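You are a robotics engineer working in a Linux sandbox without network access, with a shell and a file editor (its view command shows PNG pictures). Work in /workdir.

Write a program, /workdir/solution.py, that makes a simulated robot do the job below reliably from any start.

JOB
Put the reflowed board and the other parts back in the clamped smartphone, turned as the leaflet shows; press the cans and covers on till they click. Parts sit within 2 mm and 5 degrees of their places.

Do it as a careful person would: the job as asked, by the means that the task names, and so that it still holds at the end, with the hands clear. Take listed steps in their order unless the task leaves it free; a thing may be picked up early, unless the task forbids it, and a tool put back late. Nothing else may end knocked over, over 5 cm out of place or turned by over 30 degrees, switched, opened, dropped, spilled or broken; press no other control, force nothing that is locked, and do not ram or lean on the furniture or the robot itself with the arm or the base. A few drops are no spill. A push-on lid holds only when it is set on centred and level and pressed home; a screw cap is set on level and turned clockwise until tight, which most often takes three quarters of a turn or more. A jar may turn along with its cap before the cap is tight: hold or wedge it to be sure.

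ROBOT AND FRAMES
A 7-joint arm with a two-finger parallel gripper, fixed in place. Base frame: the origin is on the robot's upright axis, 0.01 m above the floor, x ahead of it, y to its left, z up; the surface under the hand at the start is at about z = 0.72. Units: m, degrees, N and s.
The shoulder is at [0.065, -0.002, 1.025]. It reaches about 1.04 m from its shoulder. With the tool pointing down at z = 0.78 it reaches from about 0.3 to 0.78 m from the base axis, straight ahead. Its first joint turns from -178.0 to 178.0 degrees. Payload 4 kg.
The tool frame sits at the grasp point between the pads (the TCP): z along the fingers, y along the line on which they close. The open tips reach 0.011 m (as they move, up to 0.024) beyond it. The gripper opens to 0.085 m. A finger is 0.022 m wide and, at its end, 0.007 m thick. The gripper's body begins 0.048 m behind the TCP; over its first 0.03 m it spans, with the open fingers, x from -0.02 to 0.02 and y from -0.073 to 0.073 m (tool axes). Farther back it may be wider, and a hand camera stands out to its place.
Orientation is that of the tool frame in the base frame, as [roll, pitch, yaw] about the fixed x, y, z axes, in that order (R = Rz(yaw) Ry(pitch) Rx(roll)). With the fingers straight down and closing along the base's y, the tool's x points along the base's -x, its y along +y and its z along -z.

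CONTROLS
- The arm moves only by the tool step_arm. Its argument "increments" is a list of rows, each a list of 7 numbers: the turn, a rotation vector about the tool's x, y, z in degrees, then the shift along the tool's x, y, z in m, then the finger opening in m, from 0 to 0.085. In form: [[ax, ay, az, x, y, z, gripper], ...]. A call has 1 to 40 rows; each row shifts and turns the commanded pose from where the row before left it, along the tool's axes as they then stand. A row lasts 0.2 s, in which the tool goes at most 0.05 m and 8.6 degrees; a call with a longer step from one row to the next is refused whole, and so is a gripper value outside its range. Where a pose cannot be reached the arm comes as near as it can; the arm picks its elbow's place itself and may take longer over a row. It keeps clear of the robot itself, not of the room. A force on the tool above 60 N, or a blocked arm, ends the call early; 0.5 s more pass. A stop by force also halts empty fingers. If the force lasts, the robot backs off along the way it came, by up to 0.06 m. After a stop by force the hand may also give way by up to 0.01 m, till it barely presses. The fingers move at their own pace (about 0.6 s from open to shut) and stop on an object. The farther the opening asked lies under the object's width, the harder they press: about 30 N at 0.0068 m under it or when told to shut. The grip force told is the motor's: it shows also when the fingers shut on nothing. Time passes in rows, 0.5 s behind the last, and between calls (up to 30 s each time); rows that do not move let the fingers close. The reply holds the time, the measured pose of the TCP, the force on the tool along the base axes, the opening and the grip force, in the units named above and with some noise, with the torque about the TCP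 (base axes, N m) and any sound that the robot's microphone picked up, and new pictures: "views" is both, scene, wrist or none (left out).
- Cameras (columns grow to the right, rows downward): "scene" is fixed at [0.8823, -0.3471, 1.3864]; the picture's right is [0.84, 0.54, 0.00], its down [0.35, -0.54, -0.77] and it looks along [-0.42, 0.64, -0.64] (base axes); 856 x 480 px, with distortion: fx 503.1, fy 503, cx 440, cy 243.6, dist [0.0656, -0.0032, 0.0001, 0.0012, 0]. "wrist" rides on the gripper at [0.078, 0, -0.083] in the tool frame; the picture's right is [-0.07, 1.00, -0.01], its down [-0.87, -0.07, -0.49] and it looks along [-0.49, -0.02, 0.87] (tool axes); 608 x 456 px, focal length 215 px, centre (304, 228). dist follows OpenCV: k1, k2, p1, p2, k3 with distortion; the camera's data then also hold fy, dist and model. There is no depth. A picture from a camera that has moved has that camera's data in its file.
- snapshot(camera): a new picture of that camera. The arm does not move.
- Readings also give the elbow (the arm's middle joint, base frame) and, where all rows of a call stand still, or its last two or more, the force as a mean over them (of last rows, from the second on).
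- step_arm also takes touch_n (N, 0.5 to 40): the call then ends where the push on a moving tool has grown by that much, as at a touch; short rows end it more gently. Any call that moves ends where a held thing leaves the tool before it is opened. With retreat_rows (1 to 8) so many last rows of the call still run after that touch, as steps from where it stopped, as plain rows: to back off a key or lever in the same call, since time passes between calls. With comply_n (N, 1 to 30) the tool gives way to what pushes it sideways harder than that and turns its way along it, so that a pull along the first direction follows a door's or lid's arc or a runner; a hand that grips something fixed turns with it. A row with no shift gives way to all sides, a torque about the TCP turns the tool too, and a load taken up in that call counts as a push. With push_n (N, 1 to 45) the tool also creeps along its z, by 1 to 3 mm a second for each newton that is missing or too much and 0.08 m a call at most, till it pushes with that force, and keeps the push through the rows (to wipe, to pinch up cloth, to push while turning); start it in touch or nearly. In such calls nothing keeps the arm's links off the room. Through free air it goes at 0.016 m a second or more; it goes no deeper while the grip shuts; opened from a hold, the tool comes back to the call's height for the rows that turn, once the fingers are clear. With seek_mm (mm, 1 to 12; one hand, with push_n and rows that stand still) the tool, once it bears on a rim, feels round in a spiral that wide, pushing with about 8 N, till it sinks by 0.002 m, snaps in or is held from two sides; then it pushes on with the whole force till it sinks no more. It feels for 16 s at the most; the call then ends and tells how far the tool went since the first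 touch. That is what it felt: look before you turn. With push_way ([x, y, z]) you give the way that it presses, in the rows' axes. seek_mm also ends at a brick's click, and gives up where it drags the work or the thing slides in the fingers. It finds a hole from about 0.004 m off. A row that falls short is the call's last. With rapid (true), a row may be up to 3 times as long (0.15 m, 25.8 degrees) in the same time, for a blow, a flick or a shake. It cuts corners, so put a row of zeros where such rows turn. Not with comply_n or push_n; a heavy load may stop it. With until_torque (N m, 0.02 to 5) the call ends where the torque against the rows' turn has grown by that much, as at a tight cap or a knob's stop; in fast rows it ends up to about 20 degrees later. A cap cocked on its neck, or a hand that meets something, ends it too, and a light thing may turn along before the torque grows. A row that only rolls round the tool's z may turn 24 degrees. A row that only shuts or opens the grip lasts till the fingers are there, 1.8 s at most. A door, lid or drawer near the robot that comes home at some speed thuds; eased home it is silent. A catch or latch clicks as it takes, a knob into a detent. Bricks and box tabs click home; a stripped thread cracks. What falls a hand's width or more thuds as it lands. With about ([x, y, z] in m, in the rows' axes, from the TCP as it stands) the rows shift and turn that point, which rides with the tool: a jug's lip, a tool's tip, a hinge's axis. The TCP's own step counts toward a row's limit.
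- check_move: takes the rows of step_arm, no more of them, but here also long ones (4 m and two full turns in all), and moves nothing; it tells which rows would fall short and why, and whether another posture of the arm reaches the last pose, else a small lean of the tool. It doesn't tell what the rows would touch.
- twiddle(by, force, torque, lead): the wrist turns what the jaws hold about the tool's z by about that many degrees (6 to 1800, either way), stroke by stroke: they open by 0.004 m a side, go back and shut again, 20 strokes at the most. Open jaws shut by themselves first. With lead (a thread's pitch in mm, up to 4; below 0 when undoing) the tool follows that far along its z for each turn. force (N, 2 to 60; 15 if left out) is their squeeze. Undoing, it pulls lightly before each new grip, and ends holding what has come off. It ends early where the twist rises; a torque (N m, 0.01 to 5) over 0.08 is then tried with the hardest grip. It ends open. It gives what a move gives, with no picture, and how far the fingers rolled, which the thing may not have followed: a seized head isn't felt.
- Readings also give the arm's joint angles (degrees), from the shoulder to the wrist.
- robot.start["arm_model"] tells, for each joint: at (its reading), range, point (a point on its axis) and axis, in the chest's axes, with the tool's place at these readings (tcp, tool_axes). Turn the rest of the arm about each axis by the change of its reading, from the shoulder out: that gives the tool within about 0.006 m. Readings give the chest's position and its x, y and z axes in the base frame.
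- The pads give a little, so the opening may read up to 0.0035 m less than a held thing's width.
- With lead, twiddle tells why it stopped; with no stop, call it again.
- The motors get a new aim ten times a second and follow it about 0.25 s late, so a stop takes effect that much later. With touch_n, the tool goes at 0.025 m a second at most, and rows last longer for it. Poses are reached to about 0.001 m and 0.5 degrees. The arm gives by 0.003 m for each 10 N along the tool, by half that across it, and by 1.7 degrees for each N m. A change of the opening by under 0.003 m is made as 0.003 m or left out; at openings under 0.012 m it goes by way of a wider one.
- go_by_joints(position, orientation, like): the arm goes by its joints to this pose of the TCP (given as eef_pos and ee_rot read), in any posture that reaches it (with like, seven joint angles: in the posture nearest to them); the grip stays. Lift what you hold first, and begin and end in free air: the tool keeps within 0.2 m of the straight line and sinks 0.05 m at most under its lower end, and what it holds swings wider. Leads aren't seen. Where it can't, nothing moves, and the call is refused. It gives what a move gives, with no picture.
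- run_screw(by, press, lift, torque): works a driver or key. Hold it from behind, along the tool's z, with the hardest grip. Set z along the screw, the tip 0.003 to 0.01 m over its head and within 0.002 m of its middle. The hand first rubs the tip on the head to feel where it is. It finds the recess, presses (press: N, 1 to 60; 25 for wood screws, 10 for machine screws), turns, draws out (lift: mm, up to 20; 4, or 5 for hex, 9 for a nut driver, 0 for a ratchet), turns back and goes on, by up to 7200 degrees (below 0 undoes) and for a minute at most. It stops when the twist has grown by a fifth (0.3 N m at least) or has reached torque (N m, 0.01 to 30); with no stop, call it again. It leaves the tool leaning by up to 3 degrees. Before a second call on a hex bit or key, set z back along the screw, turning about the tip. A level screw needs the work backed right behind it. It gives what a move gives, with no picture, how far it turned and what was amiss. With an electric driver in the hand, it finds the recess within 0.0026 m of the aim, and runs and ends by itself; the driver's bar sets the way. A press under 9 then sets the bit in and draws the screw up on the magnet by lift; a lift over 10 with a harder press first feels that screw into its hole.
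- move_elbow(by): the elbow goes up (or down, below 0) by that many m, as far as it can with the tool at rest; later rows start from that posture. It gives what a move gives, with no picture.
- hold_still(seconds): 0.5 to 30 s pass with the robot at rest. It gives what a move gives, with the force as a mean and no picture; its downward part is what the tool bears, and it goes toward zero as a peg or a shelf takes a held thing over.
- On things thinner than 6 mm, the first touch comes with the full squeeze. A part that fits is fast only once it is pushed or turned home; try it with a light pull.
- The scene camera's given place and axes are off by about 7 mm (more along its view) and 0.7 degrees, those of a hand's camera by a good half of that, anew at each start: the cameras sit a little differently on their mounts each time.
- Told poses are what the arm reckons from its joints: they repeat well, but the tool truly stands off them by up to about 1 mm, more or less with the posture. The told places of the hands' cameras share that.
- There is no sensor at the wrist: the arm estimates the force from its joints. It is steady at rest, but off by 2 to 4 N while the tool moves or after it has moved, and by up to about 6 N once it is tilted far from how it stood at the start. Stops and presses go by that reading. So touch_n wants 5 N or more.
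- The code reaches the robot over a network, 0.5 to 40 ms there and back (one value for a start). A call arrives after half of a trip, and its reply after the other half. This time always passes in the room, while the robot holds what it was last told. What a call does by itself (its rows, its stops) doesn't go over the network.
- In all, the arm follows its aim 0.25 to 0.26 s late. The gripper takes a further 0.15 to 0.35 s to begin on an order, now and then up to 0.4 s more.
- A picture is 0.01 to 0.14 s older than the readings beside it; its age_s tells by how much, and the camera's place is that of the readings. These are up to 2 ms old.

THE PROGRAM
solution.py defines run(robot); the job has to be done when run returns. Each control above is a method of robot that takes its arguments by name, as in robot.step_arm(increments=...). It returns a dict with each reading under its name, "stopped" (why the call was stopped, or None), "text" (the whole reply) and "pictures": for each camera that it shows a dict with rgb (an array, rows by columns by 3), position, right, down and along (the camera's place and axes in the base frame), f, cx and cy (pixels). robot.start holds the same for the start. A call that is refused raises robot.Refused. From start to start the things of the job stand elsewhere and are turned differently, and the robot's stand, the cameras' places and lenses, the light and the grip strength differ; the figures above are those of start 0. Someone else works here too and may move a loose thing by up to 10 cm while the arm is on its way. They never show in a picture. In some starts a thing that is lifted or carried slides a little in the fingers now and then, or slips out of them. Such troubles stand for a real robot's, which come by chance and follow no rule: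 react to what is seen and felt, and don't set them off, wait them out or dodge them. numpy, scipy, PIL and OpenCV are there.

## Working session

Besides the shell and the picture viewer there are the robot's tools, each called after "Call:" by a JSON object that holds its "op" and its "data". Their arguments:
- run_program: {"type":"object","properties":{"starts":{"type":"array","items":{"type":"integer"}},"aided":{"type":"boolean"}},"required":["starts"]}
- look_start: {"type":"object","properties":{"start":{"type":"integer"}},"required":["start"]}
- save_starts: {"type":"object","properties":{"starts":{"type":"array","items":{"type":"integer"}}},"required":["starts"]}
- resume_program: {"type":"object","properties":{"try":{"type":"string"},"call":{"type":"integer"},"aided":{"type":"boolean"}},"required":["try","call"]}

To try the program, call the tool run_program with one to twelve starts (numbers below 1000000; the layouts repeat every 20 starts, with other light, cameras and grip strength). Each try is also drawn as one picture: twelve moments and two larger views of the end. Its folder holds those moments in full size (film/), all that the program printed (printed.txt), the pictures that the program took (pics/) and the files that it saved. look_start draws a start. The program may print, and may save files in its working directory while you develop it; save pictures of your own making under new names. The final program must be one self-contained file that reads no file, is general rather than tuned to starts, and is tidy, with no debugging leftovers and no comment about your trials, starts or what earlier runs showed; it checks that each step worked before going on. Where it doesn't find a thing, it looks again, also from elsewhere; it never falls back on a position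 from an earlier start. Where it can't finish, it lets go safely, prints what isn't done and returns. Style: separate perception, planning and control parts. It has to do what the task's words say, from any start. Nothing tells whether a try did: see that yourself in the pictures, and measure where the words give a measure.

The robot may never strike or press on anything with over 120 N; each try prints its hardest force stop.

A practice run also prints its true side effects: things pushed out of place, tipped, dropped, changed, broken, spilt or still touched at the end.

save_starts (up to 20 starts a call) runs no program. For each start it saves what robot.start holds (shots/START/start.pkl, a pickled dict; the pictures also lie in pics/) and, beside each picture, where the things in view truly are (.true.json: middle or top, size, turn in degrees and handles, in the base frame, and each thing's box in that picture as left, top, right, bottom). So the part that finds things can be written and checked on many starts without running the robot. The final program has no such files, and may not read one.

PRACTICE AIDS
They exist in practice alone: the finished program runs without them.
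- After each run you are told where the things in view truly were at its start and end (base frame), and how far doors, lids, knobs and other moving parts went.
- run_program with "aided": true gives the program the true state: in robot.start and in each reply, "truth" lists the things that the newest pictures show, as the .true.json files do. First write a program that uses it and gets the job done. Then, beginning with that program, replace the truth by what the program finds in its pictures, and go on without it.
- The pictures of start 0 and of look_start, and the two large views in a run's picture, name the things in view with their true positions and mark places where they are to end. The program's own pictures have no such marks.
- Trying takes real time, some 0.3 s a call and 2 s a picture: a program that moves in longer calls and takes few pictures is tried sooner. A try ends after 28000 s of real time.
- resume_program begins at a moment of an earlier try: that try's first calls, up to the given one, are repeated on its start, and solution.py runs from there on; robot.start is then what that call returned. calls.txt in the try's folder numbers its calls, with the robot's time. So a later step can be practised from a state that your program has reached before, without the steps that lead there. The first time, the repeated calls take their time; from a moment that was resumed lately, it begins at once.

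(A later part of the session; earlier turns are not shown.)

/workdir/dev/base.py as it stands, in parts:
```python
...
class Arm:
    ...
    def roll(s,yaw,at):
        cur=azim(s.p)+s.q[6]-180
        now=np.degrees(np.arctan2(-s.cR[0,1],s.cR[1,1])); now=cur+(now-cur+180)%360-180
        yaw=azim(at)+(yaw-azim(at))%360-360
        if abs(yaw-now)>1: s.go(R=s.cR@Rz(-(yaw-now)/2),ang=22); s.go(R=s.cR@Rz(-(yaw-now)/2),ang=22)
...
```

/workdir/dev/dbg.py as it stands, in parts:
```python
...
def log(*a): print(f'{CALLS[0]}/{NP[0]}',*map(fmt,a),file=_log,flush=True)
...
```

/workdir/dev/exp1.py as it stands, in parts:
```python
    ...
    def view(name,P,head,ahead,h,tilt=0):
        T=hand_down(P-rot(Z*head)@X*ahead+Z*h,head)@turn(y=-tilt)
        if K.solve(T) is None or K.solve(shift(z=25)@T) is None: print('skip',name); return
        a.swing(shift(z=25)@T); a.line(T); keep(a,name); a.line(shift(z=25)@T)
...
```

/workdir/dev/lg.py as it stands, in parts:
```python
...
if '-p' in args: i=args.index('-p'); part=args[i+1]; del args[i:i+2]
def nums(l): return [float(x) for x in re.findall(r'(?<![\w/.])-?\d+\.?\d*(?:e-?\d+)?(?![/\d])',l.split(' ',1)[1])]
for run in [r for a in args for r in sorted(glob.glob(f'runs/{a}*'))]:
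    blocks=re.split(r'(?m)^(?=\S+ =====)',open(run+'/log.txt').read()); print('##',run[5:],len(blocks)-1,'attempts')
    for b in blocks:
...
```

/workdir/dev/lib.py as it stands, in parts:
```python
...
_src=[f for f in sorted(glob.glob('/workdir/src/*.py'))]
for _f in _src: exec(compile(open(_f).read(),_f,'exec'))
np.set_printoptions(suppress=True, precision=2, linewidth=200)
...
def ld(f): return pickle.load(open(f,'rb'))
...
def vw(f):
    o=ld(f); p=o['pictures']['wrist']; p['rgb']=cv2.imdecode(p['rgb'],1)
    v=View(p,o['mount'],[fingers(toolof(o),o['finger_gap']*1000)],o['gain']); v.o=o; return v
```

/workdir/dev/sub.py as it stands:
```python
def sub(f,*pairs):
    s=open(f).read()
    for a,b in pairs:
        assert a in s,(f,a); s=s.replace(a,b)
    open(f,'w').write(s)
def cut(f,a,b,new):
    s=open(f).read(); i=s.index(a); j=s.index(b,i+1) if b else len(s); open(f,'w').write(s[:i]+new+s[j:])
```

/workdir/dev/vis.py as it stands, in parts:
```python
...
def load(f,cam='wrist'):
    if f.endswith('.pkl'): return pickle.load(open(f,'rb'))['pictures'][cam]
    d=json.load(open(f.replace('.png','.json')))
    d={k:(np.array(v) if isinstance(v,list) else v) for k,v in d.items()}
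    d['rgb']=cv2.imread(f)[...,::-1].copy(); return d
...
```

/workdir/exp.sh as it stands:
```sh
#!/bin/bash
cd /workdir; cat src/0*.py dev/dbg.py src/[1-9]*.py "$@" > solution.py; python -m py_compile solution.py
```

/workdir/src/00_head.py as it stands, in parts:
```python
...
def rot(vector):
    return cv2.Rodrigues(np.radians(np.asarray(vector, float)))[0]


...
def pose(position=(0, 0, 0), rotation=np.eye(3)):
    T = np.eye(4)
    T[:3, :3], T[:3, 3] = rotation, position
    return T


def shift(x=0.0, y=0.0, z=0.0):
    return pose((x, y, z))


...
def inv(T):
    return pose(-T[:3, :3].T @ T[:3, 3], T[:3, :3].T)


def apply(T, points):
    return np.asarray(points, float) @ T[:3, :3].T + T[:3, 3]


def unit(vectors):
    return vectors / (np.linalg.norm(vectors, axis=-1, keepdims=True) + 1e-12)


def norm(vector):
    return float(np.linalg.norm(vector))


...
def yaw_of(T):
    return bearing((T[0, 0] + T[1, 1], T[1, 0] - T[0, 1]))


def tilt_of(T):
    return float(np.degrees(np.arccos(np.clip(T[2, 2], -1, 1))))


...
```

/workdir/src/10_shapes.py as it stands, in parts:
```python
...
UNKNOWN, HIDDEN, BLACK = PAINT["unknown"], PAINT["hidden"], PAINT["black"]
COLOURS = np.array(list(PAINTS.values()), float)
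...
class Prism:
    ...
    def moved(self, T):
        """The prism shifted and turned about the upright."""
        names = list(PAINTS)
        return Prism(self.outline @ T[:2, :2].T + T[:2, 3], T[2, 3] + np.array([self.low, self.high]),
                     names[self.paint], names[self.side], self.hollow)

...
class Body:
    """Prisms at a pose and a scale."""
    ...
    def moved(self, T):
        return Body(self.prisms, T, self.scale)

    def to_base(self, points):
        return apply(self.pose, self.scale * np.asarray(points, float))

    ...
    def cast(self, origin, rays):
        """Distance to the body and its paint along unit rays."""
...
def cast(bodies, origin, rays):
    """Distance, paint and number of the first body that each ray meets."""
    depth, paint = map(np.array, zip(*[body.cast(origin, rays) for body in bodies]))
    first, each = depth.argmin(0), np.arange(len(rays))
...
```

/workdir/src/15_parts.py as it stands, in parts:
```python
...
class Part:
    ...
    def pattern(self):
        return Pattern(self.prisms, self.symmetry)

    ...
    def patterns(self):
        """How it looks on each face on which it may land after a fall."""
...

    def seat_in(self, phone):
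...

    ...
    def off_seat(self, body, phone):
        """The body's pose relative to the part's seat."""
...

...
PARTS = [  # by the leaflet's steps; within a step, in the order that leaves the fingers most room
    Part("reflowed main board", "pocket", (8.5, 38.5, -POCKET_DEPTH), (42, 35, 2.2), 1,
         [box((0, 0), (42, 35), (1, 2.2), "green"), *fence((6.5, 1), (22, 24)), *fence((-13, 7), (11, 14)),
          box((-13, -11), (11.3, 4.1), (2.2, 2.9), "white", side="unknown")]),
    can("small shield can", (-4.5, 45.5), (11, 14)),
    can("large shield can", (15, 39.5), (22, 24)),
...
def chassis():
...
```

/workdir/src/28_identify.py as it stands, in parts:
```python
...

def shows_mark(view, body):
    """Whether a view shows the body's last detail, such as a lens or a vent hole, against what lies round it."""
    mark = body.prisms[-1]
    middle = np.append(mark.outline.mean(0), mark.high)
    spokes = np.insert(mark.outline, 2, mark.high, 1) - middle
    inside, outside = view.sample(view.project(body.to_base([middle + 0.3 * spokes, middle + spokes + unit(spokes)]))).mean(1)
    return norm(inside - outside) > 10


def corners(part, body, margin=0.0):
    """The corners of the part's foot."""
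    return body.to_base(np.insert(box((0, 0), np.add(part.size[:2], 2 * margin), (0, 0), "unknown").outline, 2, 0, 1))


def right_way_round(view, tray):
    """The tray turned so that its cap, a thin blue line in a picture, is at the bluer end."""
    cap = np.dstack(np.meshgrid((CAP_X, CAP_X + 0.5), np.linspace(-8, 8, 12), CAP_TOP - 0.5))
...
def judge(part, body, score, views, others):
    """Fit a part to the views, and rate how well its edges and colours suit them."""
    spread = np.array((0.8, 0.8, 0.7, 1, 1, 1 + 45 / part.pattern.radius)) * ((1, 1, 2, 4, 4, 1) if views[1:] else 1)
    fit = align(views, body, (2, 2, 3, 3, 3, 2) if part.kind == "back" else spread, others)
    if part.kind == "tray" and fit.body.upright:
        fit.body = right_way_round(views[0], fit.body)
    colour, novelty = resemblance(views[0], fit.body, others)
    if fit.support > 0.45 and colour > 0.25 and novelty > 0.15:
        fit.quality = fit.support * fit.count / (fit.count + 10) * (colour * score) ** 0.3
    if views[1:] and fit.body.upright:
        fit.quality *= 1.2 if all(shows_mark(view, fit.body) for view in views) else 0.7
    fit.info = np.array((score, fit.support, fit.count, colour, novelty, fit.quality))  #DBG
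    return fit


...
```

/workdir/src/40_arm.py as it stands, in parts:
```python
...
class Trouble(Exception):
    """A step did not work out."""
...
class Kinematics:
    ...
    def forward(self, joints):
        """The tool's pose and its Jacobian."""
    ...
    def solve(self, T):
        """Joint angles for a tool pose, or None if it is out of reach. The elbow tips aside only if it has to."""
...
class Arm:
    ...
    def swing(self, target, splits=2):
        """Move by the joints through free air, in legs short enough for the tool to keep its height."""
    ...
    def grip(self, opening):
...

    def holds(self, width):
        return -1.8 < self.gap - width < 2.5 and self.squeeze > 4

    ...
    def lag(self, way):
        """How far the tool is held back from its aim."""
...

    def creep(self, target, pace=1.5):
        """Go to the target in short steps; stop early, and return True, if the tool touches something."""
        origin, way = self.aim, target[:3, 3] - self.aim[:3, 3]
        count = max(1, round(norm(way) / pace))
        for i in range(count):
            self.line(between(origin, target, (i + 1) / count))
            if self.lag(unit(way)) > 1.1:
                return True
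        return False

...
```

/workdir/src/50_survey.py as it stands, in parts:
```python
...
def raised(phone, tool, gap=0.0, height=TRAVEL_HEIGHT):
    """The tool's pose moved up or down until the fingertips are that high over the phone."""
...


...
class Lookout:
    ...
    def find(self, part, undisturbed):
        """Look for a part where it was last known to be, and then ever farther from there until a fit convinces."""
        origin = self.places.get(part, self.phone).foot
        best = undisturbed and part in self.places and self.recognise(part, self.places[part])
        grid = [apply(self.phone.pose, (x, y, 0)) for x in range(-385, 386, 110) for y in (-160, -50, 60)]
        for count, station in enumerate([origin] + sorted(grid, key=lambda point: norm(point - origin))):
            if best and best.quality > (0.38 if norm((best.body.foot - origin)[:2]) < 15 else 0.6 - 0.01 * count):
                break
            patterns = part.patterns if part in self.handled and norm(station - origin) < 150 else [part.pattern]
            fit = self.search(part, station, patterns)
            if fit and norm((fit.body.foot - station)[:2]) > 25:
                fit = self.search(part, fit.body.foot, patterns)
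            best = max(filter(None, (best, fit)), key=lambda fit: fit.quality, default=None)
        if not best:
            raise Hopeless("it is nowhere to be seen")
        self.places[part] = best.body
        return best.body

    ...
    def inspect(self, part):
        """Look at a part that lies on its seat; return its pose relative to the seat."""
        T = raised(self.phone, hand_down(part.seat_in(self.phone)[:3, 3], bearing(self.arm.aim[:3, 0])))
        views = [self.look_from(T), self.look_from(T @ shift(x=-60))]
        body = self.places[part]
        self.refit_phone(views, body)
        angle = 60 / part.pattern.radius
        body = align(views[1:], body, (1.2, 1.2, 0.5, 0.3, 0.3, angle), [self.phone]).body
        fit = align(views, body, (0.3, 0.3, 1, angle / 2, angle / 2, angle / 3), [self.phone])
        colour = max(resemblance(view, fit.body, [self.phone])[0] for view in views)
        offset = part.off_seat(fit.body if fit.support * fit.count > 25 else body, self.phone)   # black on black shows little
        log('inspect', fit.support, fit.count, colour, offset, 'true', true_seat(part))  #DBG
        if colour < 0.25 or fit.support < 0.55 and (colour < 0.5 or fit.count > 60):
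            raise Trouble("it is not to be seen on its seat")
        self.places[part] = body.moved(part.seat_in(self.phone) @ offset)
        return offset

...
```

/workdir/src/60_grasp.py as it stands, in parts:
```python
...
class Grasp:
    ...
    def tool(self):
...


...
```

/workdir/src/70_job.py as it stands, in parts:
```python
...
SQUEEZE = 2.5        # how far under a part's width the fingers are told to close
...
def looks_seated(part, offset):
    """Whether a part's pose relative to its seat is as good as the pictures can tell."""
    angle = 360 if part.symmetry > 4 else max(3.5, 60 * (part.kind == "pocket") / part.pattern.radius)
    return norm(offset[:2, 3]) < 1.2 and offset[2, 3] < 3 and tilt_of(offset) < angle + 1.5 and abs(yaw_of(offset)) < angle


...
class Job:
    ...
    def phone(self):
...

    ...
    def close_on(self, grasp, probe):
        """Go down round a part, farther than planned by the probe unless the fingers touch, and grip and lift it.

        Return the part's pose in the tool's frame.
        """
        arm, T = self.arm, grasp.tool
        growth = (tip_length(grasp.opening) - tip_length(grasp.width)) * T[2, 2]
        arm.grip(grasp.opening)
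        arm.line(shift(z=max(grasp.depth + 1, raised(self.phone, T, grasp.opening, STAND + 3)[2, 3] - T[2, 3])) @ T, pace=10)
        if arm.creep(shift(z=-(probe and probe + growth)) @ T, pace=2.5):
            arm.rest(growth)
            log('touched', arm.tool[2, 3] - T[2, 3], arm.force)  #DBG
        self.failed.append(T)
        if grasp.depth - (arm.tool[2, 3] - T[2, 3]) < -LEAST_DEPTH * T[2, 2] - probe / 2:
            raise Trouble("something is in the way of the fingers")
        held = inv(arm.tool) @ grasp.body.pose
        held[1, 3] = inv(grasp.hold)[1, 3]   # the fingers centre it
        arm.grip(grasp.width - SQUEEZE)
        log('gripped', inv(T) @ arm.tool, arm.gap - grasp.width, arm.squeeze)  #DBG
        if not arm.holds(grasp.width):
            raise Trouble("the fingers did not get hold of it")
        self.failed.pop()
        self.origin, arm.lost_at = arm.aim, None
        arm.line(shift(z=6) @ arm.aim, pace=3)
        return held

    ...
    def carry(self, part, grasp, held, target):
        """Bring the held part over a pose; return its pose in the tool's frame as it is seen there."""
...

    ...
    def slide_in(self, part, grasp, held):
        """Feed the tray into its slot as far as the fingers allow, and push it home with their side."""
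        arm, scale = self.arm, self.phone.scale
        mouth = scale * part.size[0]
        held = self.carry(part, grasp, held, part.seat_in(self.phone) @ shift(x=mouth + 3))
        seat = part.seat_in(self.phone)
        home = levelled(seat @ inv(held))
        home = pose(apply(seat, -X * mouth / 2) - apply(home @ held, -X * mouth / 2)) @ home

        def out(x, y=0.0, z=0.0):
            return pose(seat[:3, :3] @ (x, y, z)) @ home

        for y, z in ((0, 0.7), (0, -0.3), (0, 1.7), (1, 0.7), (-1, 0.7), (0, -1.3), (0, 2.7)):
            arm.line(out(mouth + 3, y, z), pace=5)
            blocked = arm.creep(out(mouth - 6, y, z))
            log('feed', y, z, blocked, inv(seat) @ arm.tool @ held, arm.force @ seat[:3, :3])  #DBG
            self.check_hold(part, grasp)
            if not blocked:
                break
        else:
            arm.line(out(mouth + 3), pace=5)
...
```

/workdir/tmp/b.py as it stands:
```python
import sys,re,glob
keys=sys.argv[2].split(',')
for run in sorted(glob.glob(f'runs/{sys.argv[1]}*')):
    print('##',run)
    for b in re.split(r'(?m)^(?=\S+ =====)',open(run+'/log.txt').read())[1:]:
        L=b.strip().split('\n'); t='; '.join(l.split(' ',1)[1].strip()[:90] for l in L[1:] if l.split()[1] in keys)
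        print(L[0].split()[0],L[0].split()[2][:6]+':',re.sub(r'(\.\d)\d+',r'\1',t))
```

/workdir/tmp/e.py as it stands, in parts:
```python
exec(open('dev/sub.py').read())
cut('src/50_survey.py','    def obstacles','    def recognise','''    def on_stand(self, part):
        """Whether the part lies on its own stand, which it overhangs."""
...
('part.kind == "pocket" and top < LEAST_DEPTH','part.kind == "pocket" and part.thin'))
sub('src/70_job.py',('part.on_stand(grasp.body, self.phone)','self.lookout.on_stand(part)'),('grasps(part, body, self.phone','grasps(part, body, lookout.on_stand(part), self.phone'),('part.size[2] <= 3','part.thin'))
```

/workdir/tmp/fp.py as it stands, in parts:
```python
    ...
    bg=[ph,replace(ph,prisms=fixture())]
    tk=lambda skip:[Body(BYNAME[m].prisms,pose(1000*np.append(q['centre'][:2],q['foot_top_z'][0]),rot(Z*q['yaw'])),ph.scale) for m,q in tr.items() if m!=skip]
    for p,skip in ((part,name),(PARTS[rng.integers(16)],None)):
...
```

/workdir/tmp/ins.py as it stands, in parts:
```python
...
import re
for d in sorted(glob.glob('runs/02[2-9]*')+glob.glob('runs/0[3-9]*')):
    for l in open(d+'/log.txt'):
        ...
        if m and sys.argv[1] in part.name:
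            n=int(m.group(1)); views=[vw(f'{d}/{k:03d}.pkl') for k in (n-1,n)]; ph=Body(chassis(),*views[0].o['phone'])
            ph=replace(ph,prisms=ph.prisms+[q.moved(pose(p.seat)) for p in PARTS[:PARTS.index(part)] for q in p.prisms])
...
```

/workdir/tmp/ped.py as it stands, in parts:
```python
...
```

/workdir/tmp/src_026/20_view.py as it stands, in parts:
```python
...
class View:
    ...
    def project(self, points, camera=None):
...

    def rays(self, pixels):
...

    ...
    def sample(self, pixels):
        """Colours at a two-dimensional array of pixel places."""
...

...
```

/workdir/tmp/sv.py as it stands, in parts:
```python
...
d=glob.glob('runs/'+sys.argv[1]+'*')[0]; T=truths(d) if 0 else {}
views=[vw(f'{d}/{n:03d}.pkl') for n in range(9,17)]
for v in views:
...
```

View /workdir/tmp/ped1.png

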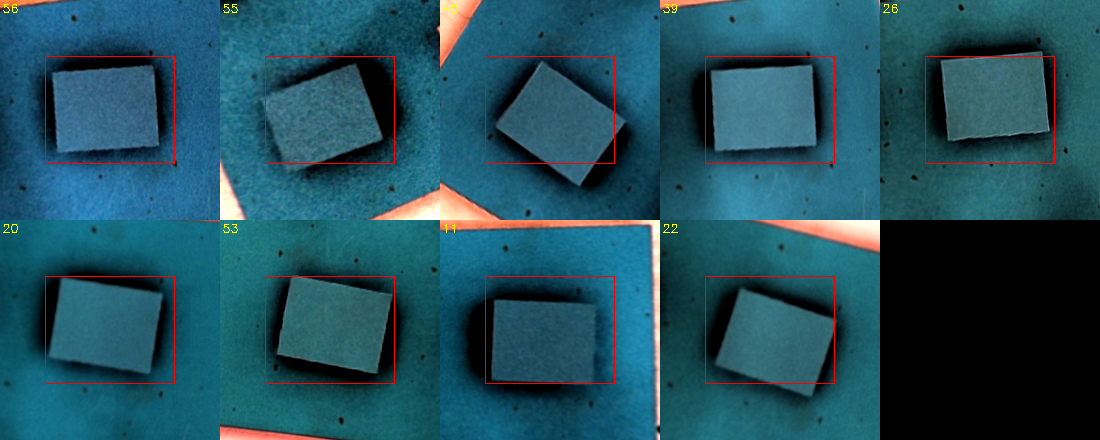

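```bash
cd /workdir && export OMP_NUM_THREADS=1 && cat tmp/mt.py | head -20; for r in 026 027 028; do python tmp/mt.py $r | cut -c1-300 | head -12; done; python tmp/ped.py ped2 "wide" 14;  python tmp/ped.py ped3 "selfie" 14; python tmp/ped.py ped4 "port" 20; python - <<'E'
import cv2,numpy as np
cv2.imwrite('/workdir/tmp/ped5.png',np.vstack([cv2.resize(np.hstack(np.vsplit(i,i.shape[0]//220)[:2]),(1200,120)) for i in [cv2.imread(f'/workdir/tmp/ped{k}.png') for k in (2,3,4)]]))
E
```

```text
exec(open('/workdir/dev/lib.py').read())
for run in sys.argv[1:]:
    seen=set()
    for f in sorted(glob.glob(f'runs/{run}/[0-9]*.pkl')):
        for t in ld(f).get('truth',[]):
            k=(*t['centre'][:2],t['yaw']) if t['name']=='blue parts board' else None
            if k and k not in seen: seen.add(k); print(f[-7:-4],k,end='; ')
    print()
```

View /workdir/tmp/ped5.png

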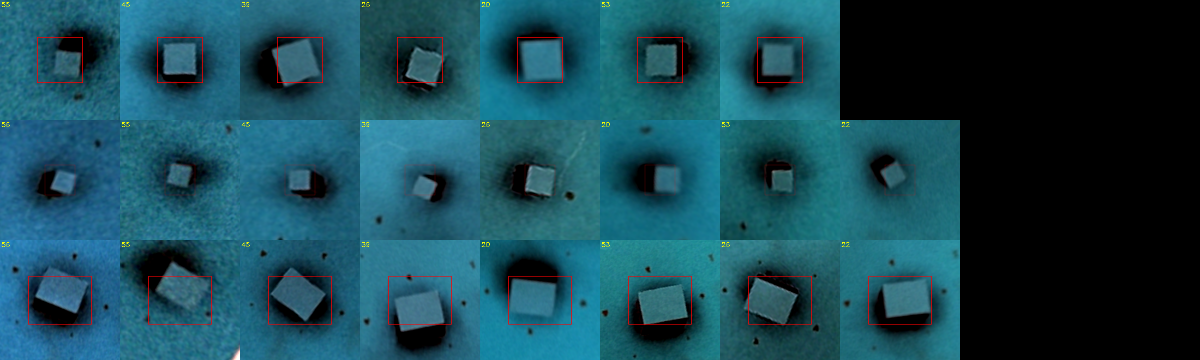

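```bash
cd /workdir && export OMP_NUM_THREADS=1 && cat > tmp/mt.py <<'E'
"""mt.py RUNGLOB: mat moves >=1.4mm, with the part being handled"""
import pickle,glob,sys,re,numpy as np
for d in sorted(glob.glob('runs/'+sys.argv[1]+'*')):
    starts=[(int(m[0]),m[1][:9]) for m in re.findall(r'\d+/(\d+) ===== (.*)',open(d+'/log.txt').read())]; mats=[]; out=[]
    for f in sorted(glob.glob(d+'/[0-9]*.pkl')):
        n=int(f[-7:-4])
        for t in pickle.load(open(f,'rb')).get('truth') or []:
            if t['name']!='blue parts board': continue
            p=1000*np.array(t['centre'][:2]); m=[m for m in mats if np.hypot(*(m[0]-p))<100]
            if not m: mats.append([p,n]); continue
            if np.hypot(*(m[0][0]-p))>1.2: out.append(f"{m[0][1]}-{n} {(p-m[0][0]).round()} {[s[1] for s in starts if s[0]<n][-1:]}")
            m[0][:]=p,n
    print(d[5:],'; '.join(out[:8]))
E
python tmp/mt.py '02[3678]'; python tmp/b.py 028 gripped | grep -v "^##" | awk '{gsub(/[\[\]]/,""); if ($5>1.05||$5<-1.05||$6>1) print}' | cut -c1-70
```

```text
023_start20 
023_start22 16-21 [1. 1.] ['reflowed ']; 77-81 [-2. -3.] ['coin moto']
026_start43 
026_start45 
027_start26 
027_start53 19-22 [ 1. -2.] ['reflowed ']
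028_start20 
028_start26 
028_start39 
028_start45 
028_start55 127-129 [-2.  0.] ['card tray']
028_start56 19-22 [ 1. -2.] ['reflowed ']
912/178 back: gripped -0.0 -1.5 -0.2 0.0 -0.2 -0.2 -0.0 18.9
618/99 phone: gripped -0.5 0.0 1.5 0.0 0.1 0.0 0.0 16.8
841/128 back: gripped -0.5 0.7 2.9 -0.4 -0.0 0.0 0.1 16.2
736/118 back: gripped -0.7 1.1 2.4 -0.0 -0.1 -0.1 -0.2 17.9
548/92 phone: gripped 0.1 -1.7 -0.0 0.1 -0.2 0.0 -0.5 18.7
93/21 reflow: gripped -2.1 0.2 4.5 0.2 -0.1 -0 -0.4 17.4
908/133 back: 
926/136 back: 
946/140 back: gripped -0.3 1.7 -0.8 -0.1 0.0 0.0 0.1 17.3
48/16 reflow: gripped -0.2 -1.1 -0.8 0.3 -0.1 -0.2 0.2 17.4
186/38 wide: 
```

```bash
cd /workdir && export OMP_NUM_THREADS=1 && python - <<'E'
exec(open('dev/sub.py').read())
f='src/40_arm.py'
sub(f,('if self.lag(unit(way)) > 1.1:','if self.lag(unit(way)) > 1.7:'),
('''    def holds(self, width):''','''    def ease_shut(self, opening):
        """Close in the smallest steps that the fingers make, so that they jolt nothing."""
        for gap in np.arange(opening, self.opening - 3, 3.1)[::-1]:
            self.grip(gap)

    def holds(self, width):'''))
f='src/50_survey.py'
sub(f,('(0.38 if norm','(0.3 if norm'),('part.patterns if part in self.handled and norm(station - origin) < 150','part.patterns if norm(station - origin) < 150'))
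f='src/70_job.py'
sub(f,('arm.grip(grasp.width - SQUEEZE)','arm.ease_shut(grasp.width - SQUEEZE)'),
('''    angle = 360 if part.symmetry > 4 else max(3.5, 60 * (part.kind == "pocket") / part.pattern.radius)
    return norm(offset[:2, 3]) < 1.2 and offset[2, 3] < 3 and tilt_of(offset) < angle + 1.5 and abs(yaw_of(offset)) < angle
''','''    blur = 60 / part.pattern.radius
    return (norm(offset[:2, 3]) < 1.2 and offset[2, 3] < 3 and tilt_of(offset) < 2.5 + blur
            and abs(yaw_of(offset)) < max(3.5, blur * (part.kind == "pocket")))
'''),
('''        held = self.carry(part, grasp, held, part.seat_in(self.phone) @ shift(x=mouth + 3))
''','''        held = self.carry(part, grasp, held, self.phone.pose @ shift(-10, -18))   # it shows best against the black battery
'''),
('''        for y, z in ((0, 0.7),''','''        arm.swing(raised(self.phone, out(mouth + 3), grasp.width))
        for y, z in ((0, 0.7),'''))
E
cat > tmp/mk.py <<'E'
exec(open('/workdir/dev/lib.py').read().replace("exec(compile(open(_f).read(),","exec(compile(open(_f).read().replace('norm(inside - outside) > 10','norm(inside - outside)'),"))
import re
R=collections.defaultdict(list)
for d in sorted(glob.glob('runs/02[3578]*')+glob.glob('runs/0[3-9]*')):
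    for l in open(d+'/log.txt'):
        if '=====' in l: part=[p for p in PARTS if p.name in l][0]
        m=re.match(r'\d+/(\d+) inspect \S+ \S+ \S+ \[(.*?)\]',l)
        if m:
            n=int(m.group(1)); views=[vw(f'{d}/{k:03d}.pkl') for k in (n-1,n)]; ph=Body(chassis(),*views[0].o['phone']); o=np.array(m.group(2).split(),float)
            b=Body(part.prisms,part.seat_in(ph)@pose(o[:3],rot(o[3:])),ph.scale)
            R[part.name].append((round(max(shows_mark(v,b) for v in views)),d[6:8]+'_'+d[-2:],l.split()[-1].strip(']')))
for k,v in R.items(): print(k[:8],len(v),*[f'{a}({b},t{c})' for a,b,c in sorted(v)[:4]])
E
python tmp/mk.py
```

```text
reflowed 17 21(25_43,t4) 135(25_41,t25) 173(25_45,t0) 175(25_46,t0)
small sh 27 33(28_20,t0) 41(23_22,t0) 41(28_20,t0) 44(23_22,t0)
wide cam 12 29(27_53,t0) 34(28_20,t0) 35(28_26,t0) 36(27_26,t0)
macro ca 12 38(28_26,t0) 40(27_53,t0) 40(28_56,t0) 42(27_26,t0)
main cam 14 27(28_56,t0) 29(28_20,t0) 31(23_20,t0) 31(27_53,t0)
selfie c 18 11(27_53,t0) 13(23_20,t0) 14(27_26,t0) 14(28_56,t0)
earpiece 14 35(28_26,t151) 48(28_26,t180) 62(25_41,t180) 136(23_22,t0)
audio ja 14 77(25_45,t90) 211(23_20,t0) 232(28_20,t0) 234(25_46,t0)
port boa 14 169(27_26,t0) 170(28_55,t0) 179(25_45,t0) 179(28_26,t0)
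coin mot 12 63(25_55,t180) 91(23_20,t0) 113(28_20,t0) 118(25_43,t0)
loudspea 13 185(28_20,t0) 193(23_20,t0) 196(25_46,t0) 200(25_43,t0)
phone ba 16 83(25_41,t13) 121(23_22,t0) 127(28_26,t0) 137(27_26,t0)
lower co 26 160(25_43,t0) 172(25_43,t0) 175(23_20,t0) 181(25_45,t2)
board co 29 87(25_46,t0) 90(23_22,t0) 93(25_43,t9) 93(25_46,t0)
card tra 7 7(25_43,t0) 31(25_41,t0) 38(23_22,t0) 39(25_46,t0)
large sh 22 37(28_20,t0) 51(23_22,t0) 51(23_22,t0) 54(28_20,t0)
back cov 24 62(25_41,tNone) 142(28_39,tNone) 157(28_39,tNone) 207(28_45,t0)
```

```bash
cd /workdir && export OMP_NUM_THREADS=1 && python - <<'E'
exec(open('dev/sub.py').read())
f='src/28_identify.py'
cut(f,'def shows_mark','def corners','''def shows_mark(view, body):
    """Whether a view shows the body's last detail, such as a lens or a vent hole, against what lies round it."""
    mark = body.prisms[-1]
    middle = np.append(mark.outline.mean(0), mark.high)
    spokes = np.insert(mark.outline, 2, mark.high, 1) - middle
    pixels = view.project(body.to_base([middle + 0.3 * spokes, middle + spokes + unit(spokes)]))
    paints = body.cast(view.eye, view.rays(pixels[1]))[1]
    around = (paints != UNKNOWN) & (paints != mark.paint)
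    if not around.any():
        return False
    inside, outside = view.sample(pixels)
    expected = norm(COLOURS[mark.paint] - COLOURS[paints[around]].mean(0)) * min(1, norm(spokes[0]) / 2)
    return norm(inside.mean(0) - outside[around].mean(0)) > 0.42 * expected


''')
sub(f,('1.2 if all(shows_mark','1.2 if not part.patterns[1:] or all(shows_mark'))
f='src/50_survey.py'
sub(f,('''        offset = part.off_seat(fit.body if fit.support * fit.count > 25 else body, self.phone)   # black on black shows little
''','''        distinct = fit.support * fit.count > 25   # black on black shows little
        offset = part.off_seat(fit.body if distinct else body, self.phone)
'''),('''        self.places[part] = body.moved(part.seat_in(self.phone) @ offset)
''','''        if distinct and part.patterns[1:] and not any(shows_mark(view, fit.body) for view in views):
            raise Trouble("it has turned over")
        self.places[part] = body.moved(part.seat_in(self.phone) @ offset)
'''))
sub('tmp/mk.py',("'norm(inside - outside) > 10','norm(inside - outside)'","' > 0.42 * expected','*100/expected'"))
E
python tmp/mk.py | cut -c1-75
```

```text
reflowed 17 11(25_43,t4) 69(25_41,t25) 88(25_45,t0) 89(25_46,t0)
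small sh 27 80(28_20,t0) 99(28_20,t0) 100(23_22,t0) 108(23_22,t0)
wide cam 12 87(27_53,t0) 99(28_20,t0) 104(28_26,t0) 105(27_26,t0)
macro ca 12 134(28_26,t0) 140(27_53,t0) 141(28_56,t0) 145(27_26,t0)
main cam 14 80(28_56,t0) 86(28_20,t0) 91(23_20,t0) 91(27_53,t0)
selfie c 18 48(27_53,t0) 57(23_20,t0) 58(27_26,t0) 60(28_56,t0)
earpiece 14 17(28_26,t151) 23(28_26,t180) 30(25_41,t180) 66(23_22,t0)
audio ja 14 0(23_20,t0) 0(23_22,t0) 0(25_50,t0) 0(27_53,t0)
port boa 14 94(28_55,t0) 96(27_26,t0) 107(28_45,t0) 108(27_53,t0)
coin mot 12 36(25_55,t180) 53(23_20,t0) 65(28_20,t0) 69(25_43,t0)
loudspea 13 89(28_20,t0) 93(23_20,t0) 95(25_46,t0) 97(25_43,t0)
phone ba 16 0(23_20,t0) 0(23_22,t0) 0(25_41,t13) 0(25_43,t0)
lower co 26 78(25_43,t0) 83(25_43,t0) 85(23_20,t0) 88(25_45,t2)
board co 29 69(25_46,t0) 72(23_22,t0) 73(25_46,t0) 74(25_43,t9)
card tra 7 6(25_43,t0) 29(25_41,t0) 37(23_22,t0) 37(25_46,t0)
large sh 22 90(28_20,t0) 123(23_22,t0) 124(23_22,t0) 132(28_20,t0)
back cov 24 28(25_41,tNone) 64(28_39,tNone) 71(28_39,tNone) 93(28_45,t0)
```

```bash
cd /workdir && export OMP_NUM_THREADS=1 && python - <<'E'
exec(open('dev/sub.py').read())
sub('src/28_identify.py',('np.insert(mark.outline, 2, mark.high, 1) - middle','np.insert((mark.outline + np.roll(mark.outline, 1, 0)) / 2, 2, mark.high, 1) - middle'),
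('min(1, norm(spokes[0]) / 2)','min(1, np.ptp(spokes) / 4)'))
E
python tmp/mk.py | cut -c1-62 | tr '\n' '|'
cat > dev/fault1.py <<'E'


# fault injection: let parts fall on their way
_rng = np.random.default_rng(5); _done = set(); _pick = []
def fault(job, part, grasp, target):
    global _rng
    if not _pick:
        _rng = np.random.default_rng(int(abs(job.phone.pose[0, 3] * 100))); _pick.extend(_rng.permutation(17)[:FAULTS])
        log('faults', [PARTS[i].name for i in sorted(_pick)])
    if part in _done or PARTS.index(part) not in _pick: return
    _done.add(part); arm = job.arm
    end = raised(job.phone, target @ grasp.hold, grasp.width); u = _rng.uniform(0, 1)
    J = arm.joints + u * (arm.kinematics.solve(end) - arm.joints); T = arm.kinematics.forward(J)[0]; T[2, 3] = max(end[2, 3], T[2, 3])
    arm.swing(T); w = arm.opening; arm.grip(w + 7); arm.grip(w); arm.lost_at = arm.tool
    log('FAULT', u, apply(inv(job.phone.pose), arm.tool[:3, 3]))
FAULTS = 6
def hides(cover, part): return False
E
./exp.sh dev/fault1.py
```

```text
reflowed 17 36(25_43,t4) 47(25_41,t25) 75(28_39,t0) 76(28_45,t|small sh 27 82(28_20,t0) 102(28_20,t0) 103(23_22,t0) 110(23_22|wide cam 12 85(27_53,t0) 98(28_20,t0) 98(28_26,t0) 99(27_26,t0|macro ca 12 133(28_26,t0) 140(27_53,t0) 141(28_56,t0) 147(27_2|main cam 14 80(28_56,t0) 86(28_20,t0) 89(23_20,t0) 91(27_53,t0|selfie c 18 50(27_53,t0) 58(23_20,t0) 60(27_26,t0) 63(28_20,t0|earpiece 14 13(28_26,t151) 13(28_26,t180) 23(25_41,t180) 64(23|audio ja 14 62(25_45,t90) 101(23_20,t0) 101(28_20,t0) 104(25_4|port boa 14 100(25_46,t0) 106(23_22,t0) 109(23_20,t0) 113(28_5|coin mot 12 34(25_55,t180) 55(23_20,t0) 67(28_20,t0) 73(23_22,|loudspea 13 83(28_20,t0) 91(23_20,t0) 93(25_46,t0) 106(23_22,t|phone ba 16 96(23_22,t0) 103(28_26,t0) 106(25_43,t0) 109(27_26|lower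 co 26 78(25_43,t0) 82(23_20,t0) 83(23_20,t0) 83(25_43,t0|board co 29 67(23_22,t0) 68(25_46,t0) 70(25_46,t0) 73(23_22,t0|card tra 7 5(25_43,t0) 15(25_41,t0) 18(23_22,t0) 19(25_46,t0)|large sh 22 92(28_20,t0) 127(23_22,t0) 128(23_22,t0) 135(28_20|back cov 24 28(25_41,tNone) 67(28_39,tNone) 72(28_39,tNone) 95|
```

Call:
{"op": "run_program", "data": {"starts": [56,61,64,67], "aided": true}}

```text
start 56: the program ran to its end; ended at 2061 s after 1460 calls; force stops 0; side effects: none; picture: runs/029_start56/film.png
truly, at the start (base frame, m): reflowed main board middle [0.47, 0.444, 0.749], turned -63.0 degrees; main camera middle [0.426, 0.401, 0.75], turned 151.0 degrees; wide camera middle [0.397, 0.446, 0.75], turned 129.0 degrees; earpiece middle [0.298, 0.494, 0.749], turned -47.0 degrees; audio jack middle [0.355, 0.415, 0.749], turned -172.0 degrees; loudspeaker middle [0.381, 0.372, 0.749], turned -64.0 degrees; port board middle [0.329, 0.342, 0.749], turned 151.0 degrees; phone battery middle [0.729, 0.281, 0.749], turned 148.0 degrees; card tray middle [0.61, 0.145, 0.748], turned 147.0 degrees; large shield can middle [0.435, 0.498, 0.747], turned 131.0 degrees; small shield can middle [0.399, 0.549, 0.747], turned -153.0 degrees; board cover middle [0.665, 0.204, 0.746], turned -33.0 degrees; lower cover middle [0.276, 0.412, 0.746], turned -49.0 degrees; back cover middle [0.827, 0.093, 0.741], turned -14.0 degrees; blue parts board middle [0.357, 0.444, 0.74], turned -55.0 degrees
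truly, at the end (base frame, m): macro camera middle [0.543, 0.367, 0.745], turned 30.0 degrees; audio jack middle [0.431, 0.355, 0.736], turned -95.0 degrees; port board middle [0.475, 0.303, 0.744], turned -61.0 degrees; phone battery middle [0.697, 0.301, 0.747], turned -174.0 degrees; card tray middle [0.592, 0.332, 0.759], turned -43.0 degrees; back cover middle [0.552, 0.32, 0.765], turned -43.0 degrees; blue parts board middle [0.359, 0.441, 0.74], turned -56.0 degrees; blue parts board middle [0.719, 0.187, 0.74], turned -39.0 degrees; leaflet middle [0.747, 0.504, 0.871], turned -43.0 degrees
Not done: the macro camera is not fitted, because it slipped out of the fingers.
Not done: the port board is not fitted, because something is in the way of the fingers.
Not done: the audio jack is not fitted, because the fingers did not get hold of it.
Not done: the phone battery is not fitted, because the fingers did not get hold of it.

start 61: the program ran to its end; ended at 2119 s after 1534 calls; force stops 0; side effects: none; picture: runs/029_start61/film.png
truly, at the start (base frame, m): reflowed main board middle [0.648, 0.274, 0.753], turned 61.0 degrees; main camera middle [0.587, 0.263, 0.754], turned -89.0 degrees; loudspeaker middle [0.535, 0.267, 0.753], turned -78.0 degrees; port board middle [0.475, 0.277, 0.753], turned -76.0 degrees; phone battery middle [0.675, -0.024, 0.753], turned -98.0 degrees; card tray middle [0.504, -0.032, 0.752], turned -82.0 degrees; large shield can middle [0.648, 0.334, 0.751], turned 93.0 degrees; small shield can middle [0.65, 0.395, 0.751], turned 176.0 degrees; board cover middle [0.575, -0.029, 0.75], turned 89.0 degrees; lower cover middle [0.473, 0.354, 0.75], turned 88.0 degrees; back cover middle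 [0.509, -0.294, 0.742], turned 70.0 degrees
truly, at the end (base frame, m): port board middle [0.656, -0.058, 0.747], turned 130.0 degrees; card tray middle [0.641, 0.071, 0.763], turned -92.0 degrees; back cover middle [0.606, 0.093, 0.769], turned -92.0 degrees; blue parts board middle [0.605, -0.083, 0.745], turned -83.0 degrees; blue parts board middle [0.557, 0.339, 0.745], turned -92.0 degrees; leaflet middle [0.88, 0.056, 0.88], turned -91.0 degrees
Not done: the port board is not fitted, because something is in the way of the fingers.

start 64: the program ran to its end; ended at 3212 s after 2306 calls; force stops 0; side effects: none; picture: runs/029_start64/film.png
truly, at the start (base frame, m): reflowed main board middle [0.342, 0.415, 0.751], turned 117.0 degrees; main camera middle [0.268, 0.34, 0.752], turned -29.0 degrees; wide camera middle [0.279, 0.41, 0.752], turned -48.0 degrees; macro camera middle [0.247, 0.443, 0.752], turned 102.0 degrees; earpiece middle [0.238, 0.377, 0.751], turned -50.0 degrees; coin motor middle [0.216, 0.482, 0.751], turned -26.0 degrees; audio jack middle [0.176, 0.448, 0.751], turned 50.0 degrees; loudspeaker middle [0.309, 0.375, 0.751], turned 110.0 degrees; port board middle [0.213, 0.308, 0.751], turned 122.0 degrees; phone battery middle [0.585, 0.157, 0.752], turned -22.0 degrees; card tray middle [0.452, 0.06, 0.75], turned -75.0 degrees; large shield can middle [0.305, 0.463, 0.749], turned -48.0 degrees; small shield can middle [0.268, 0.508, 0.749], turned -136.0 degrees; board cover middle [0.512, 0.098, 0.749], turned -73.0 degrees; lower cover middle [0.164, 0.371, 0.749], turned 138.0 degrees; back cover middle [0.682, 0.011, 0.744], turned -15.0 degrees
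truly, at the end (base frame, m): small shield can middle [0.379, 0.439, 0.741], turned -173.0 degrees; back cover middle [0.446, 0.287, 0.774], turned -45.0 degrees; blue parts board middle [0.239, 0.405, 0.743], turned -51.0 degrees; blue parts board middle [0.556, 0.069, 0.743], turned -54.0 degrees; leaflet middle [0.659, 0.438, 0.875], turned -44.0 degrees
Not done: the small shield can is not fitted, because the fingers did not get hold of it.
Not done: the wide camera is not fitted, because it is nowhere to be seen.
Not done: the audio jack is not fitted, because something is in the way of the fingers.
Not done: the back cover is not fitted, because it is not to be seen on its seat.

start 67: the program ran to its end; ended at 2529 s after 1782 calls; force stops 0; side effects: none; picture: runs/029_start67/film.png
truly, at the start (base frame, m): reflowed main board middle [0.564, -0.09, 0.754], turned -102.0 degrees; main camera middle [0.502, -0.098, 0.756], turned -109.0 degrees; wide camera middle [0.509, -0.048, 0.755], turned -88.0 degrees; macro camera middle [0.514, 0.003, 0.755], turned -103.0 degrees; selfie camera middle [0.519, 0.055, 0.755], turned -98.0 degrees; earpiece middle [0.462, 0.06, 0.754], turned -87.0 degrees; coin motor middle [0.457, 0.009, 0.754], turned -95.0 degrees; audio jack middle [0.453, -0.043, 0.755], turned -9.0 degrees; loudspeaker middle [0.449, -0.09, 0.755], turned 87.0 degrees; port board middle [0.38, -0.083, 0.755], turned 111.0 degrees; phone battery middle [0.589, -0.411, 0.755], turned 101.0 degrees; card tray middle [0.411, -0.368, 0.753], turned -108.0 degrees; large shield can middle [0.573, -0.028, 0.752], turned 90.0 degrees; small shield can middle [0.579, 0.035, 0.752], turned 178.0 degrees; board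 cover middle [0.498, -0.392, 0.752], turned -106.0 degrees; lower cover middle [0.39, 0.01, 0.752], turned 92.0 degrees
truly, at the end (base frame, m): 
Not done: the earpiece is not fitted, because it is nowhere to be seen.
Not done: the audio jack is not fitted, because it is nowhere to be seen.
Not done: the phone battery is not fitted, because the fingers did not get hold of it.
```

```bash
cd /workdir && export OMP_NUM_THREADS=1
cat > dev/st.py <<'E'
"""st.py RUN [name]: story of parts with several attempts"""
exec(open('/workdir/dev/lib.py').read())
import re
def nums(l): return [float(x) for x in re.findall(r'(?<![\w/.])-?\d+\.?\d*(?:e-?\d+)?(?![/\d])',l.split(' ',1)[1])]
for d in sorted(glob.glob('runs/'+sys.argv[1]+'*')):
    B=collections.defaultdict(list)
    for b in re.split(r'(?m)^(?=\S+ =====)',open(d+'/log.txt').read())[1:]: B[[p.name for p in PARTS if p.name in b.split('\n')[0]][0]].append(b.strip().split('\n'))
    for name,A in B.items():
        if len(A)<2 or sys.argv[2:] and sys.argv[2] not in name: continue
        out=[]; last=None
        for L in A[1:]:
            S=[l for l in L if ' search ' in l]; good=[l for l in S if 'None None' not in l]; l=max(good,key=lambda l:nums(l)[5]) if good else S[0]; n=int(l.split()[0].split('/')[1]); o=ld(f'{d}/{n:03d}.pkl')
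            t=[t for t in o.get('truth') or [] if t['name']==name]; w='?'
            if t: w='%d,%d,%d t%s'%(*apply(inv(o['phone'][0]),1000*np.append(t[0]['centre'][:2],t[0]['foot_top_z'][0]))/o['phone'][1],t[0].get('tilt'))
            v=nums(l); s=f'#{n} '+(f'@{w} ' if w!=last else '')+(f'{len(S)}x ' if len(S)>2 else ''); last=w
            if good: s+=f'q{v[5]:.1f} '+(f'see{v[10]:.0f} '+(f'err{np.hypot(v[6],v[7]):.0f} ' if np.hypot(v[6],v[7])>4 else '') if len(v)>10 else '')
            for l in L:
                k=l.split()[1]; v=nums(l)
                if k=='pinch': s+=f'pinch{v[0]:.0f}>{v[2]:.0f}(t{v[5]:.0f},d{v[6]:.1f}) '
                if k=='grasp': s+=f'grasp(d{v[5]:.1f}) '
                if k=='touched': s+=f'tch{v[0]:.1f} '
                if k=='gripped' and abs(v[6])>.9: s+=f'gap{v[6]:.1f} '
                if k=='drag': s+=f'drag{v[0]:.0f} '
                if k=='TROUBLE': s+='!'+' '.join(l.split()[2:]).replace('something is in the way of the fingers','way').replace('the fingers did not get hold of it','nohold').replace('it slipped out of the fingers','slip')[:22]
            out.append(s.strip())
        print(d[-2:],name.upper(),'|'.join(out))
E
python dev/st.py 029 | cut -c1-480
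```

```text
56 REFLOWED MAIN BOARD #21 @-137,35,-15 t0 q0.9 see0 grasp(d6.0)
56 MACRO CAMERA #53 @-39,28,-20 t180 q0.8 see178 drag7|#55 q0.8 see174 drag7|#59 q0.8 see178 drag8|#61 q0.8 see174 drag7|#65 q0.8 see178 drag7|#67 q0.8 see174 drag8|#71 q0.8 see179 drag8
56 MAIN CAMERA #76 @-27,58,-1 t14 q0.8 see13 drag-2
56 PORT BOARD #97 @-45,-64,-20 t0 q0.8 see3 pinch68>68(t3,d1.7) tch3.9 !way|#99 q0.8 see3 pinch68>68(t3,d1.8) tch3.5 !way|#101 q0.9 see3 pinch68>68(t3,d1.8) tch6.4 !way|#103 q0.9 see3 pinch68>68(t3,d1.8) tch5.8 !way|#105 q0.8 see4 pinch68>68(t4,d2.1) tch4.6 !way|#107 q0.8 see3 pinch68>68(t3,d1.9) tch6.5 !way|#109 q0.9 see4 pinch68>68(t4,d2.0) tch3.7 !way
56 AUDIO JACK #114 @-117,-56,-28 t34 q0.8 see16 pinch25>25(t16,d5.8) tch1.3 gap-3.0 !nohold|#116 @-113,-56,-28 t0 q0.9 see10 pinch25>25(t10,d4.7) tch4.1 !way|#118 q0.9 see9 pinch55>55(t9,d4.9) tch4.4 gap-2.1 !nohold|#120 q0.9 see11 pinch25>25(t11,d4.9) tch4.5 !way|#122 q0.9 see11 pinch55>55(t11,d5.1) tch3.7 gap-2.4 !nohold|#124 q0.9 see10 pinch40>40(t10,d5.0) tch4.3 gap-2.3 !nohold|#126 q0.9 see10 pinch25>25(t10,d5.3) tch4.3 gap-2.5 !nohold
56 PHONE BATTERY #143 @121,84,-29 t15 q0.7 see15 pinch25>25(t15,d15.1) tch1.5 gap-2.0 !nohold|#145 @119,84,-29 t15 q0.7 see17 pinch25>25(t17,d16.0) tch-1.2 gap-1.8 !nohold|#147 @120,85,-29 t15 q0.7 see17 pinch25>25(t17,d16.6) tch0.3 gap-1.6 !nohold|#149 q0.7 see15 pinch68>68(t15,d13.9) tch-0.5 gap-2.0 !nohold|#151 @119,84,-29 t15 q0.7 see16 pinch25>25(t16,d16.2) tch2.7 gap-2.6 !nohold|#153 @119,85,-29 t15 q0.8 see17 pinch68>68(t17,d7.5) tch4.5 gap-2.4 !nohold|#155 q0.7 see13 
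56 BACK COVER #178 @353,18,-29 t3 q1.0 see4 drag-0|#180 @351,11,-29 t3 q0.9 see4 grasp(d3.5) tch0.5 tch3.4
61 REFLOWED MAIN BOARD #21 @-107,38,-29 t0 q0.9 see1 pinch40>40(t1,d2.5) tch-0.8 tch1.8|#23 @-186,35,-15 t0 q0.8 see1 grasp(d5.9)
61 WIDE CAMERA #49 @-156,8,-24 t0 q0.8 see5 grasp(d4.6) tch0.5
61 MACRO CAMERA #59 @-165,13,-24 t0 q0.8 see3 drag-0|#61 @-159,10,-24 t0 q0.7 see1 grasp(d4.2) tch0.5
61 PORT BOARD #89 @-151,-128,-24 t180 q0.7 see175 pinch55>37(t92,d5.2) tch-0.8 tch3.8|#91 @150,56,-26 t144 26x q0.4 see177 err93 drag3|#151 @150,56,-26 t146 21x q0.4 see178 drag10|#187 @151,56,-26 t149 20x q0.4 see175 pinch68>37(t73,d5.2) tch6.0 !way|#225 @151,56,-26 t150 q0.4 see180 drag6|#229 @152,57,-26 t150 15x q0.5 see173 drag3|#257 @152,57,-26 t151 21x q0.4 see177 drag-1
61 AUDIO JACK #302 @-60,-49,-29 t0 q0.9 see3 grasp(d4.0) tch0.6
61 COIN MOTOR #312 @-227,-64,-24 t0 q1.0 see3 grasp(d3.5) tch0.5
64 SMALL SHIELD CAN #27 @-169,59,-24 t0 q1.1 see1 pinch55>55(t1,d1.8) tch-0.8 !the robot refused a mo|#29 @-169,61,-24 t0 q1.1 see3 pinch55>55(t3,d2.0) tch-0.1 !the robot refused a mo|#31 @-167,61,-24 t0 q1.1 see3 pinch55>55(t3,d2.1) tch-1.0 !the robot refused a mo|#33 @-169,61,-24 t0 q1.1 see1 pinch55>55(t1,d1.8) tch-0.2 !the robot refused a mo|#35 q1.1 see0 pinch55>55(t0,d1.7) tch-0.4 !the robot refused a mo|#37 @-168,63,-29 t30 q0.8 see22 pinch25>25(t22,d5.0) tch-0.7 gap-3
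64 LARGE SHIELD CAN #47 @15,39,1 t0 q1.1 see1
64 WIDE CAMERA #56 @-156,4,-24 t0 q0.8 see1 drag-1|#58 q0.8 see1 drag0|#60 q0.8 see0 drag0|#62 @-155,4,-24 t0 q0.9 see3 pinch25>25(t3,d4.0) tch-0.9 tch3.6|#64 @203,4,-11 t0 25x !it is nowhere to be se
64 MAIN CAMERA #123 @-117,-15,-29 t0 q0.9 see3 grasp(d4.9) tch3.9 !way|#127 q0.9 see4 grasp(d4.9) tch-0.3
64 AUDIO JACK #211 @-325,-85,-24 t180 q0.3 see93 err212 pinch25>4(t64,d7.5) tch1.6 gap-2.2 !nohold|#215 @? 29x q0.4 see90 err269 drag1|#275 27x q0.4 see2 err270 drag4|#331 21x q0.4 see91 err265 pinch68>3(t20,d6.6) gap-1.9 !nohold|#367 q0.3 see90 err265 drag3|#373 19x q0.5 see90 err265 pinch25>8(t57,d4.5) tch12.4 !way|#407 q0.4 see92 err265 pinch68>5(t19,d4.7) tch5.8 !way
64 PHONE BATTERY #424 @140,8,-29 t5 q0.9 see6 grasp(d4.2) tch1.5 !slip|#428 @139,12,-29 t5 q0.9 see6 grasp(d4.2) tch1.9
64 BOARD COVER #446 @112,-20,-29 t0 q0.9 see0 pinch25>25(t0,d3.0) tch0.1|#448 @191,-94,-18 t0 q0.9 see0 grasp(d6.8)
64 CARD TRAY #460 @174,-169,-16 t0 q1.0 see2 grasp(d7.2)
64 BACK COVER #471 @0,0,0 t8 q1.0 see9 grasp(d5.5) tch6.3 !it is not to be seen o|#478 @-1,1,0 t7 q1.0 see7 grasp(d5.5) tch7.1 !it is not to be seen o|#485 q0.9 see6 grasp(d5.5) tch6.3 !it is not to be seen o|#492 @0,1,0 t7 q1.0 see8 grasp(d5.5) tch6.8 !it is not to be seen o|#499 @11,-1,-4 t11 q1.0 see12 grasp(d5.5) tch6.5 !it is not to be seen o|#506 @2,-10,-1 t11 q1.0 see12 grasp(d5.5) tch6.2 drag1 !it is not to be seen o|#515 @1,1,-1 t11 q1.0 see11 grasp(d5.5) tch7.0 !it 
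67 MAIN CAMERA #55 @-98,-3,-24 t0 q0.9 see3 grasp(d5.5) tch-0.1
67 EARPIECE #71 @-149,4,-24 t90 q0.8 see87 pinch25>4(t116,d7.1) tch-0.6 tch6.2|#85 @166,77,-11 t90 19x q0.5 see170 err179 pinch68>7(t96,d4.2) tch-0.3 gap-2.6 !nohold|#121 6x q0.5 see174 err180 pinch68>16(t96,d2.2) tch-0.2 gap5.6 !nohold|#131 17x q0.5 see91 err214 pinch68>3(t20,d6.8) tch1.4 gap-2.7 !nohold|#167 19x q0.4 see176 err180 pinch68>16(t92,d2.6) tch-0.4 gap3.0 !nohold|#199 @? 6x q0.4 see89 err287 pinch25>15(t139,d2.7) tch-0.1 gap-3.0 !nohold|#207 25x !it is nowhere to
67 AUDIO JACK #280 @-165,-93,-24 t180 26x q0.3 see102 err176 !it is nowhere to be se
67 LOUDSPEAKER #327 @-68,-64,-28 t0 q0.9 see1 grasp(d4.4) tch-0.7
67 PHONE BATTERY #337 @? q0.9 see17 pinch25>25(t17,d17.4) gap-1.7 !nohold|#339 q0.9 see17 pinch25>25(t17,d17.1) tch0.9 gap-2.6 !nohold|#341 q0.9 see15 pinch25>25(t15,d15.8) tch1.7 gap-2.1 !nohold|#343 q0.9 see17 pinch25>25(t17,d17.5) gap-1.8 !nohold|#345 q0.9 see17 pinch68>68(t17,d16.4) tch-0.1 gap-2.4 !nohold|#347 q0.9 see16 pinch68>68(t16,d6.2) gap-2.4 !nohold|#349 q0.9 see16 pinch25>25(t16,d16.4) tch1.6 gap-2.2 !nohold
67 CARD TRAY #370 @87,-53,-29 t1 q0.9 see2 pinch55>55(t2,d1.7) tch4.2 !way|#372 q0.8 see1 drag-1|#374 @74,-73,-29 t1 q0.8 see1 pinch55>55(t1,d1.5) tch-1.1|#376 @142,-92,-16 t0 q1.0 see4 grasp(d7.3)
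```

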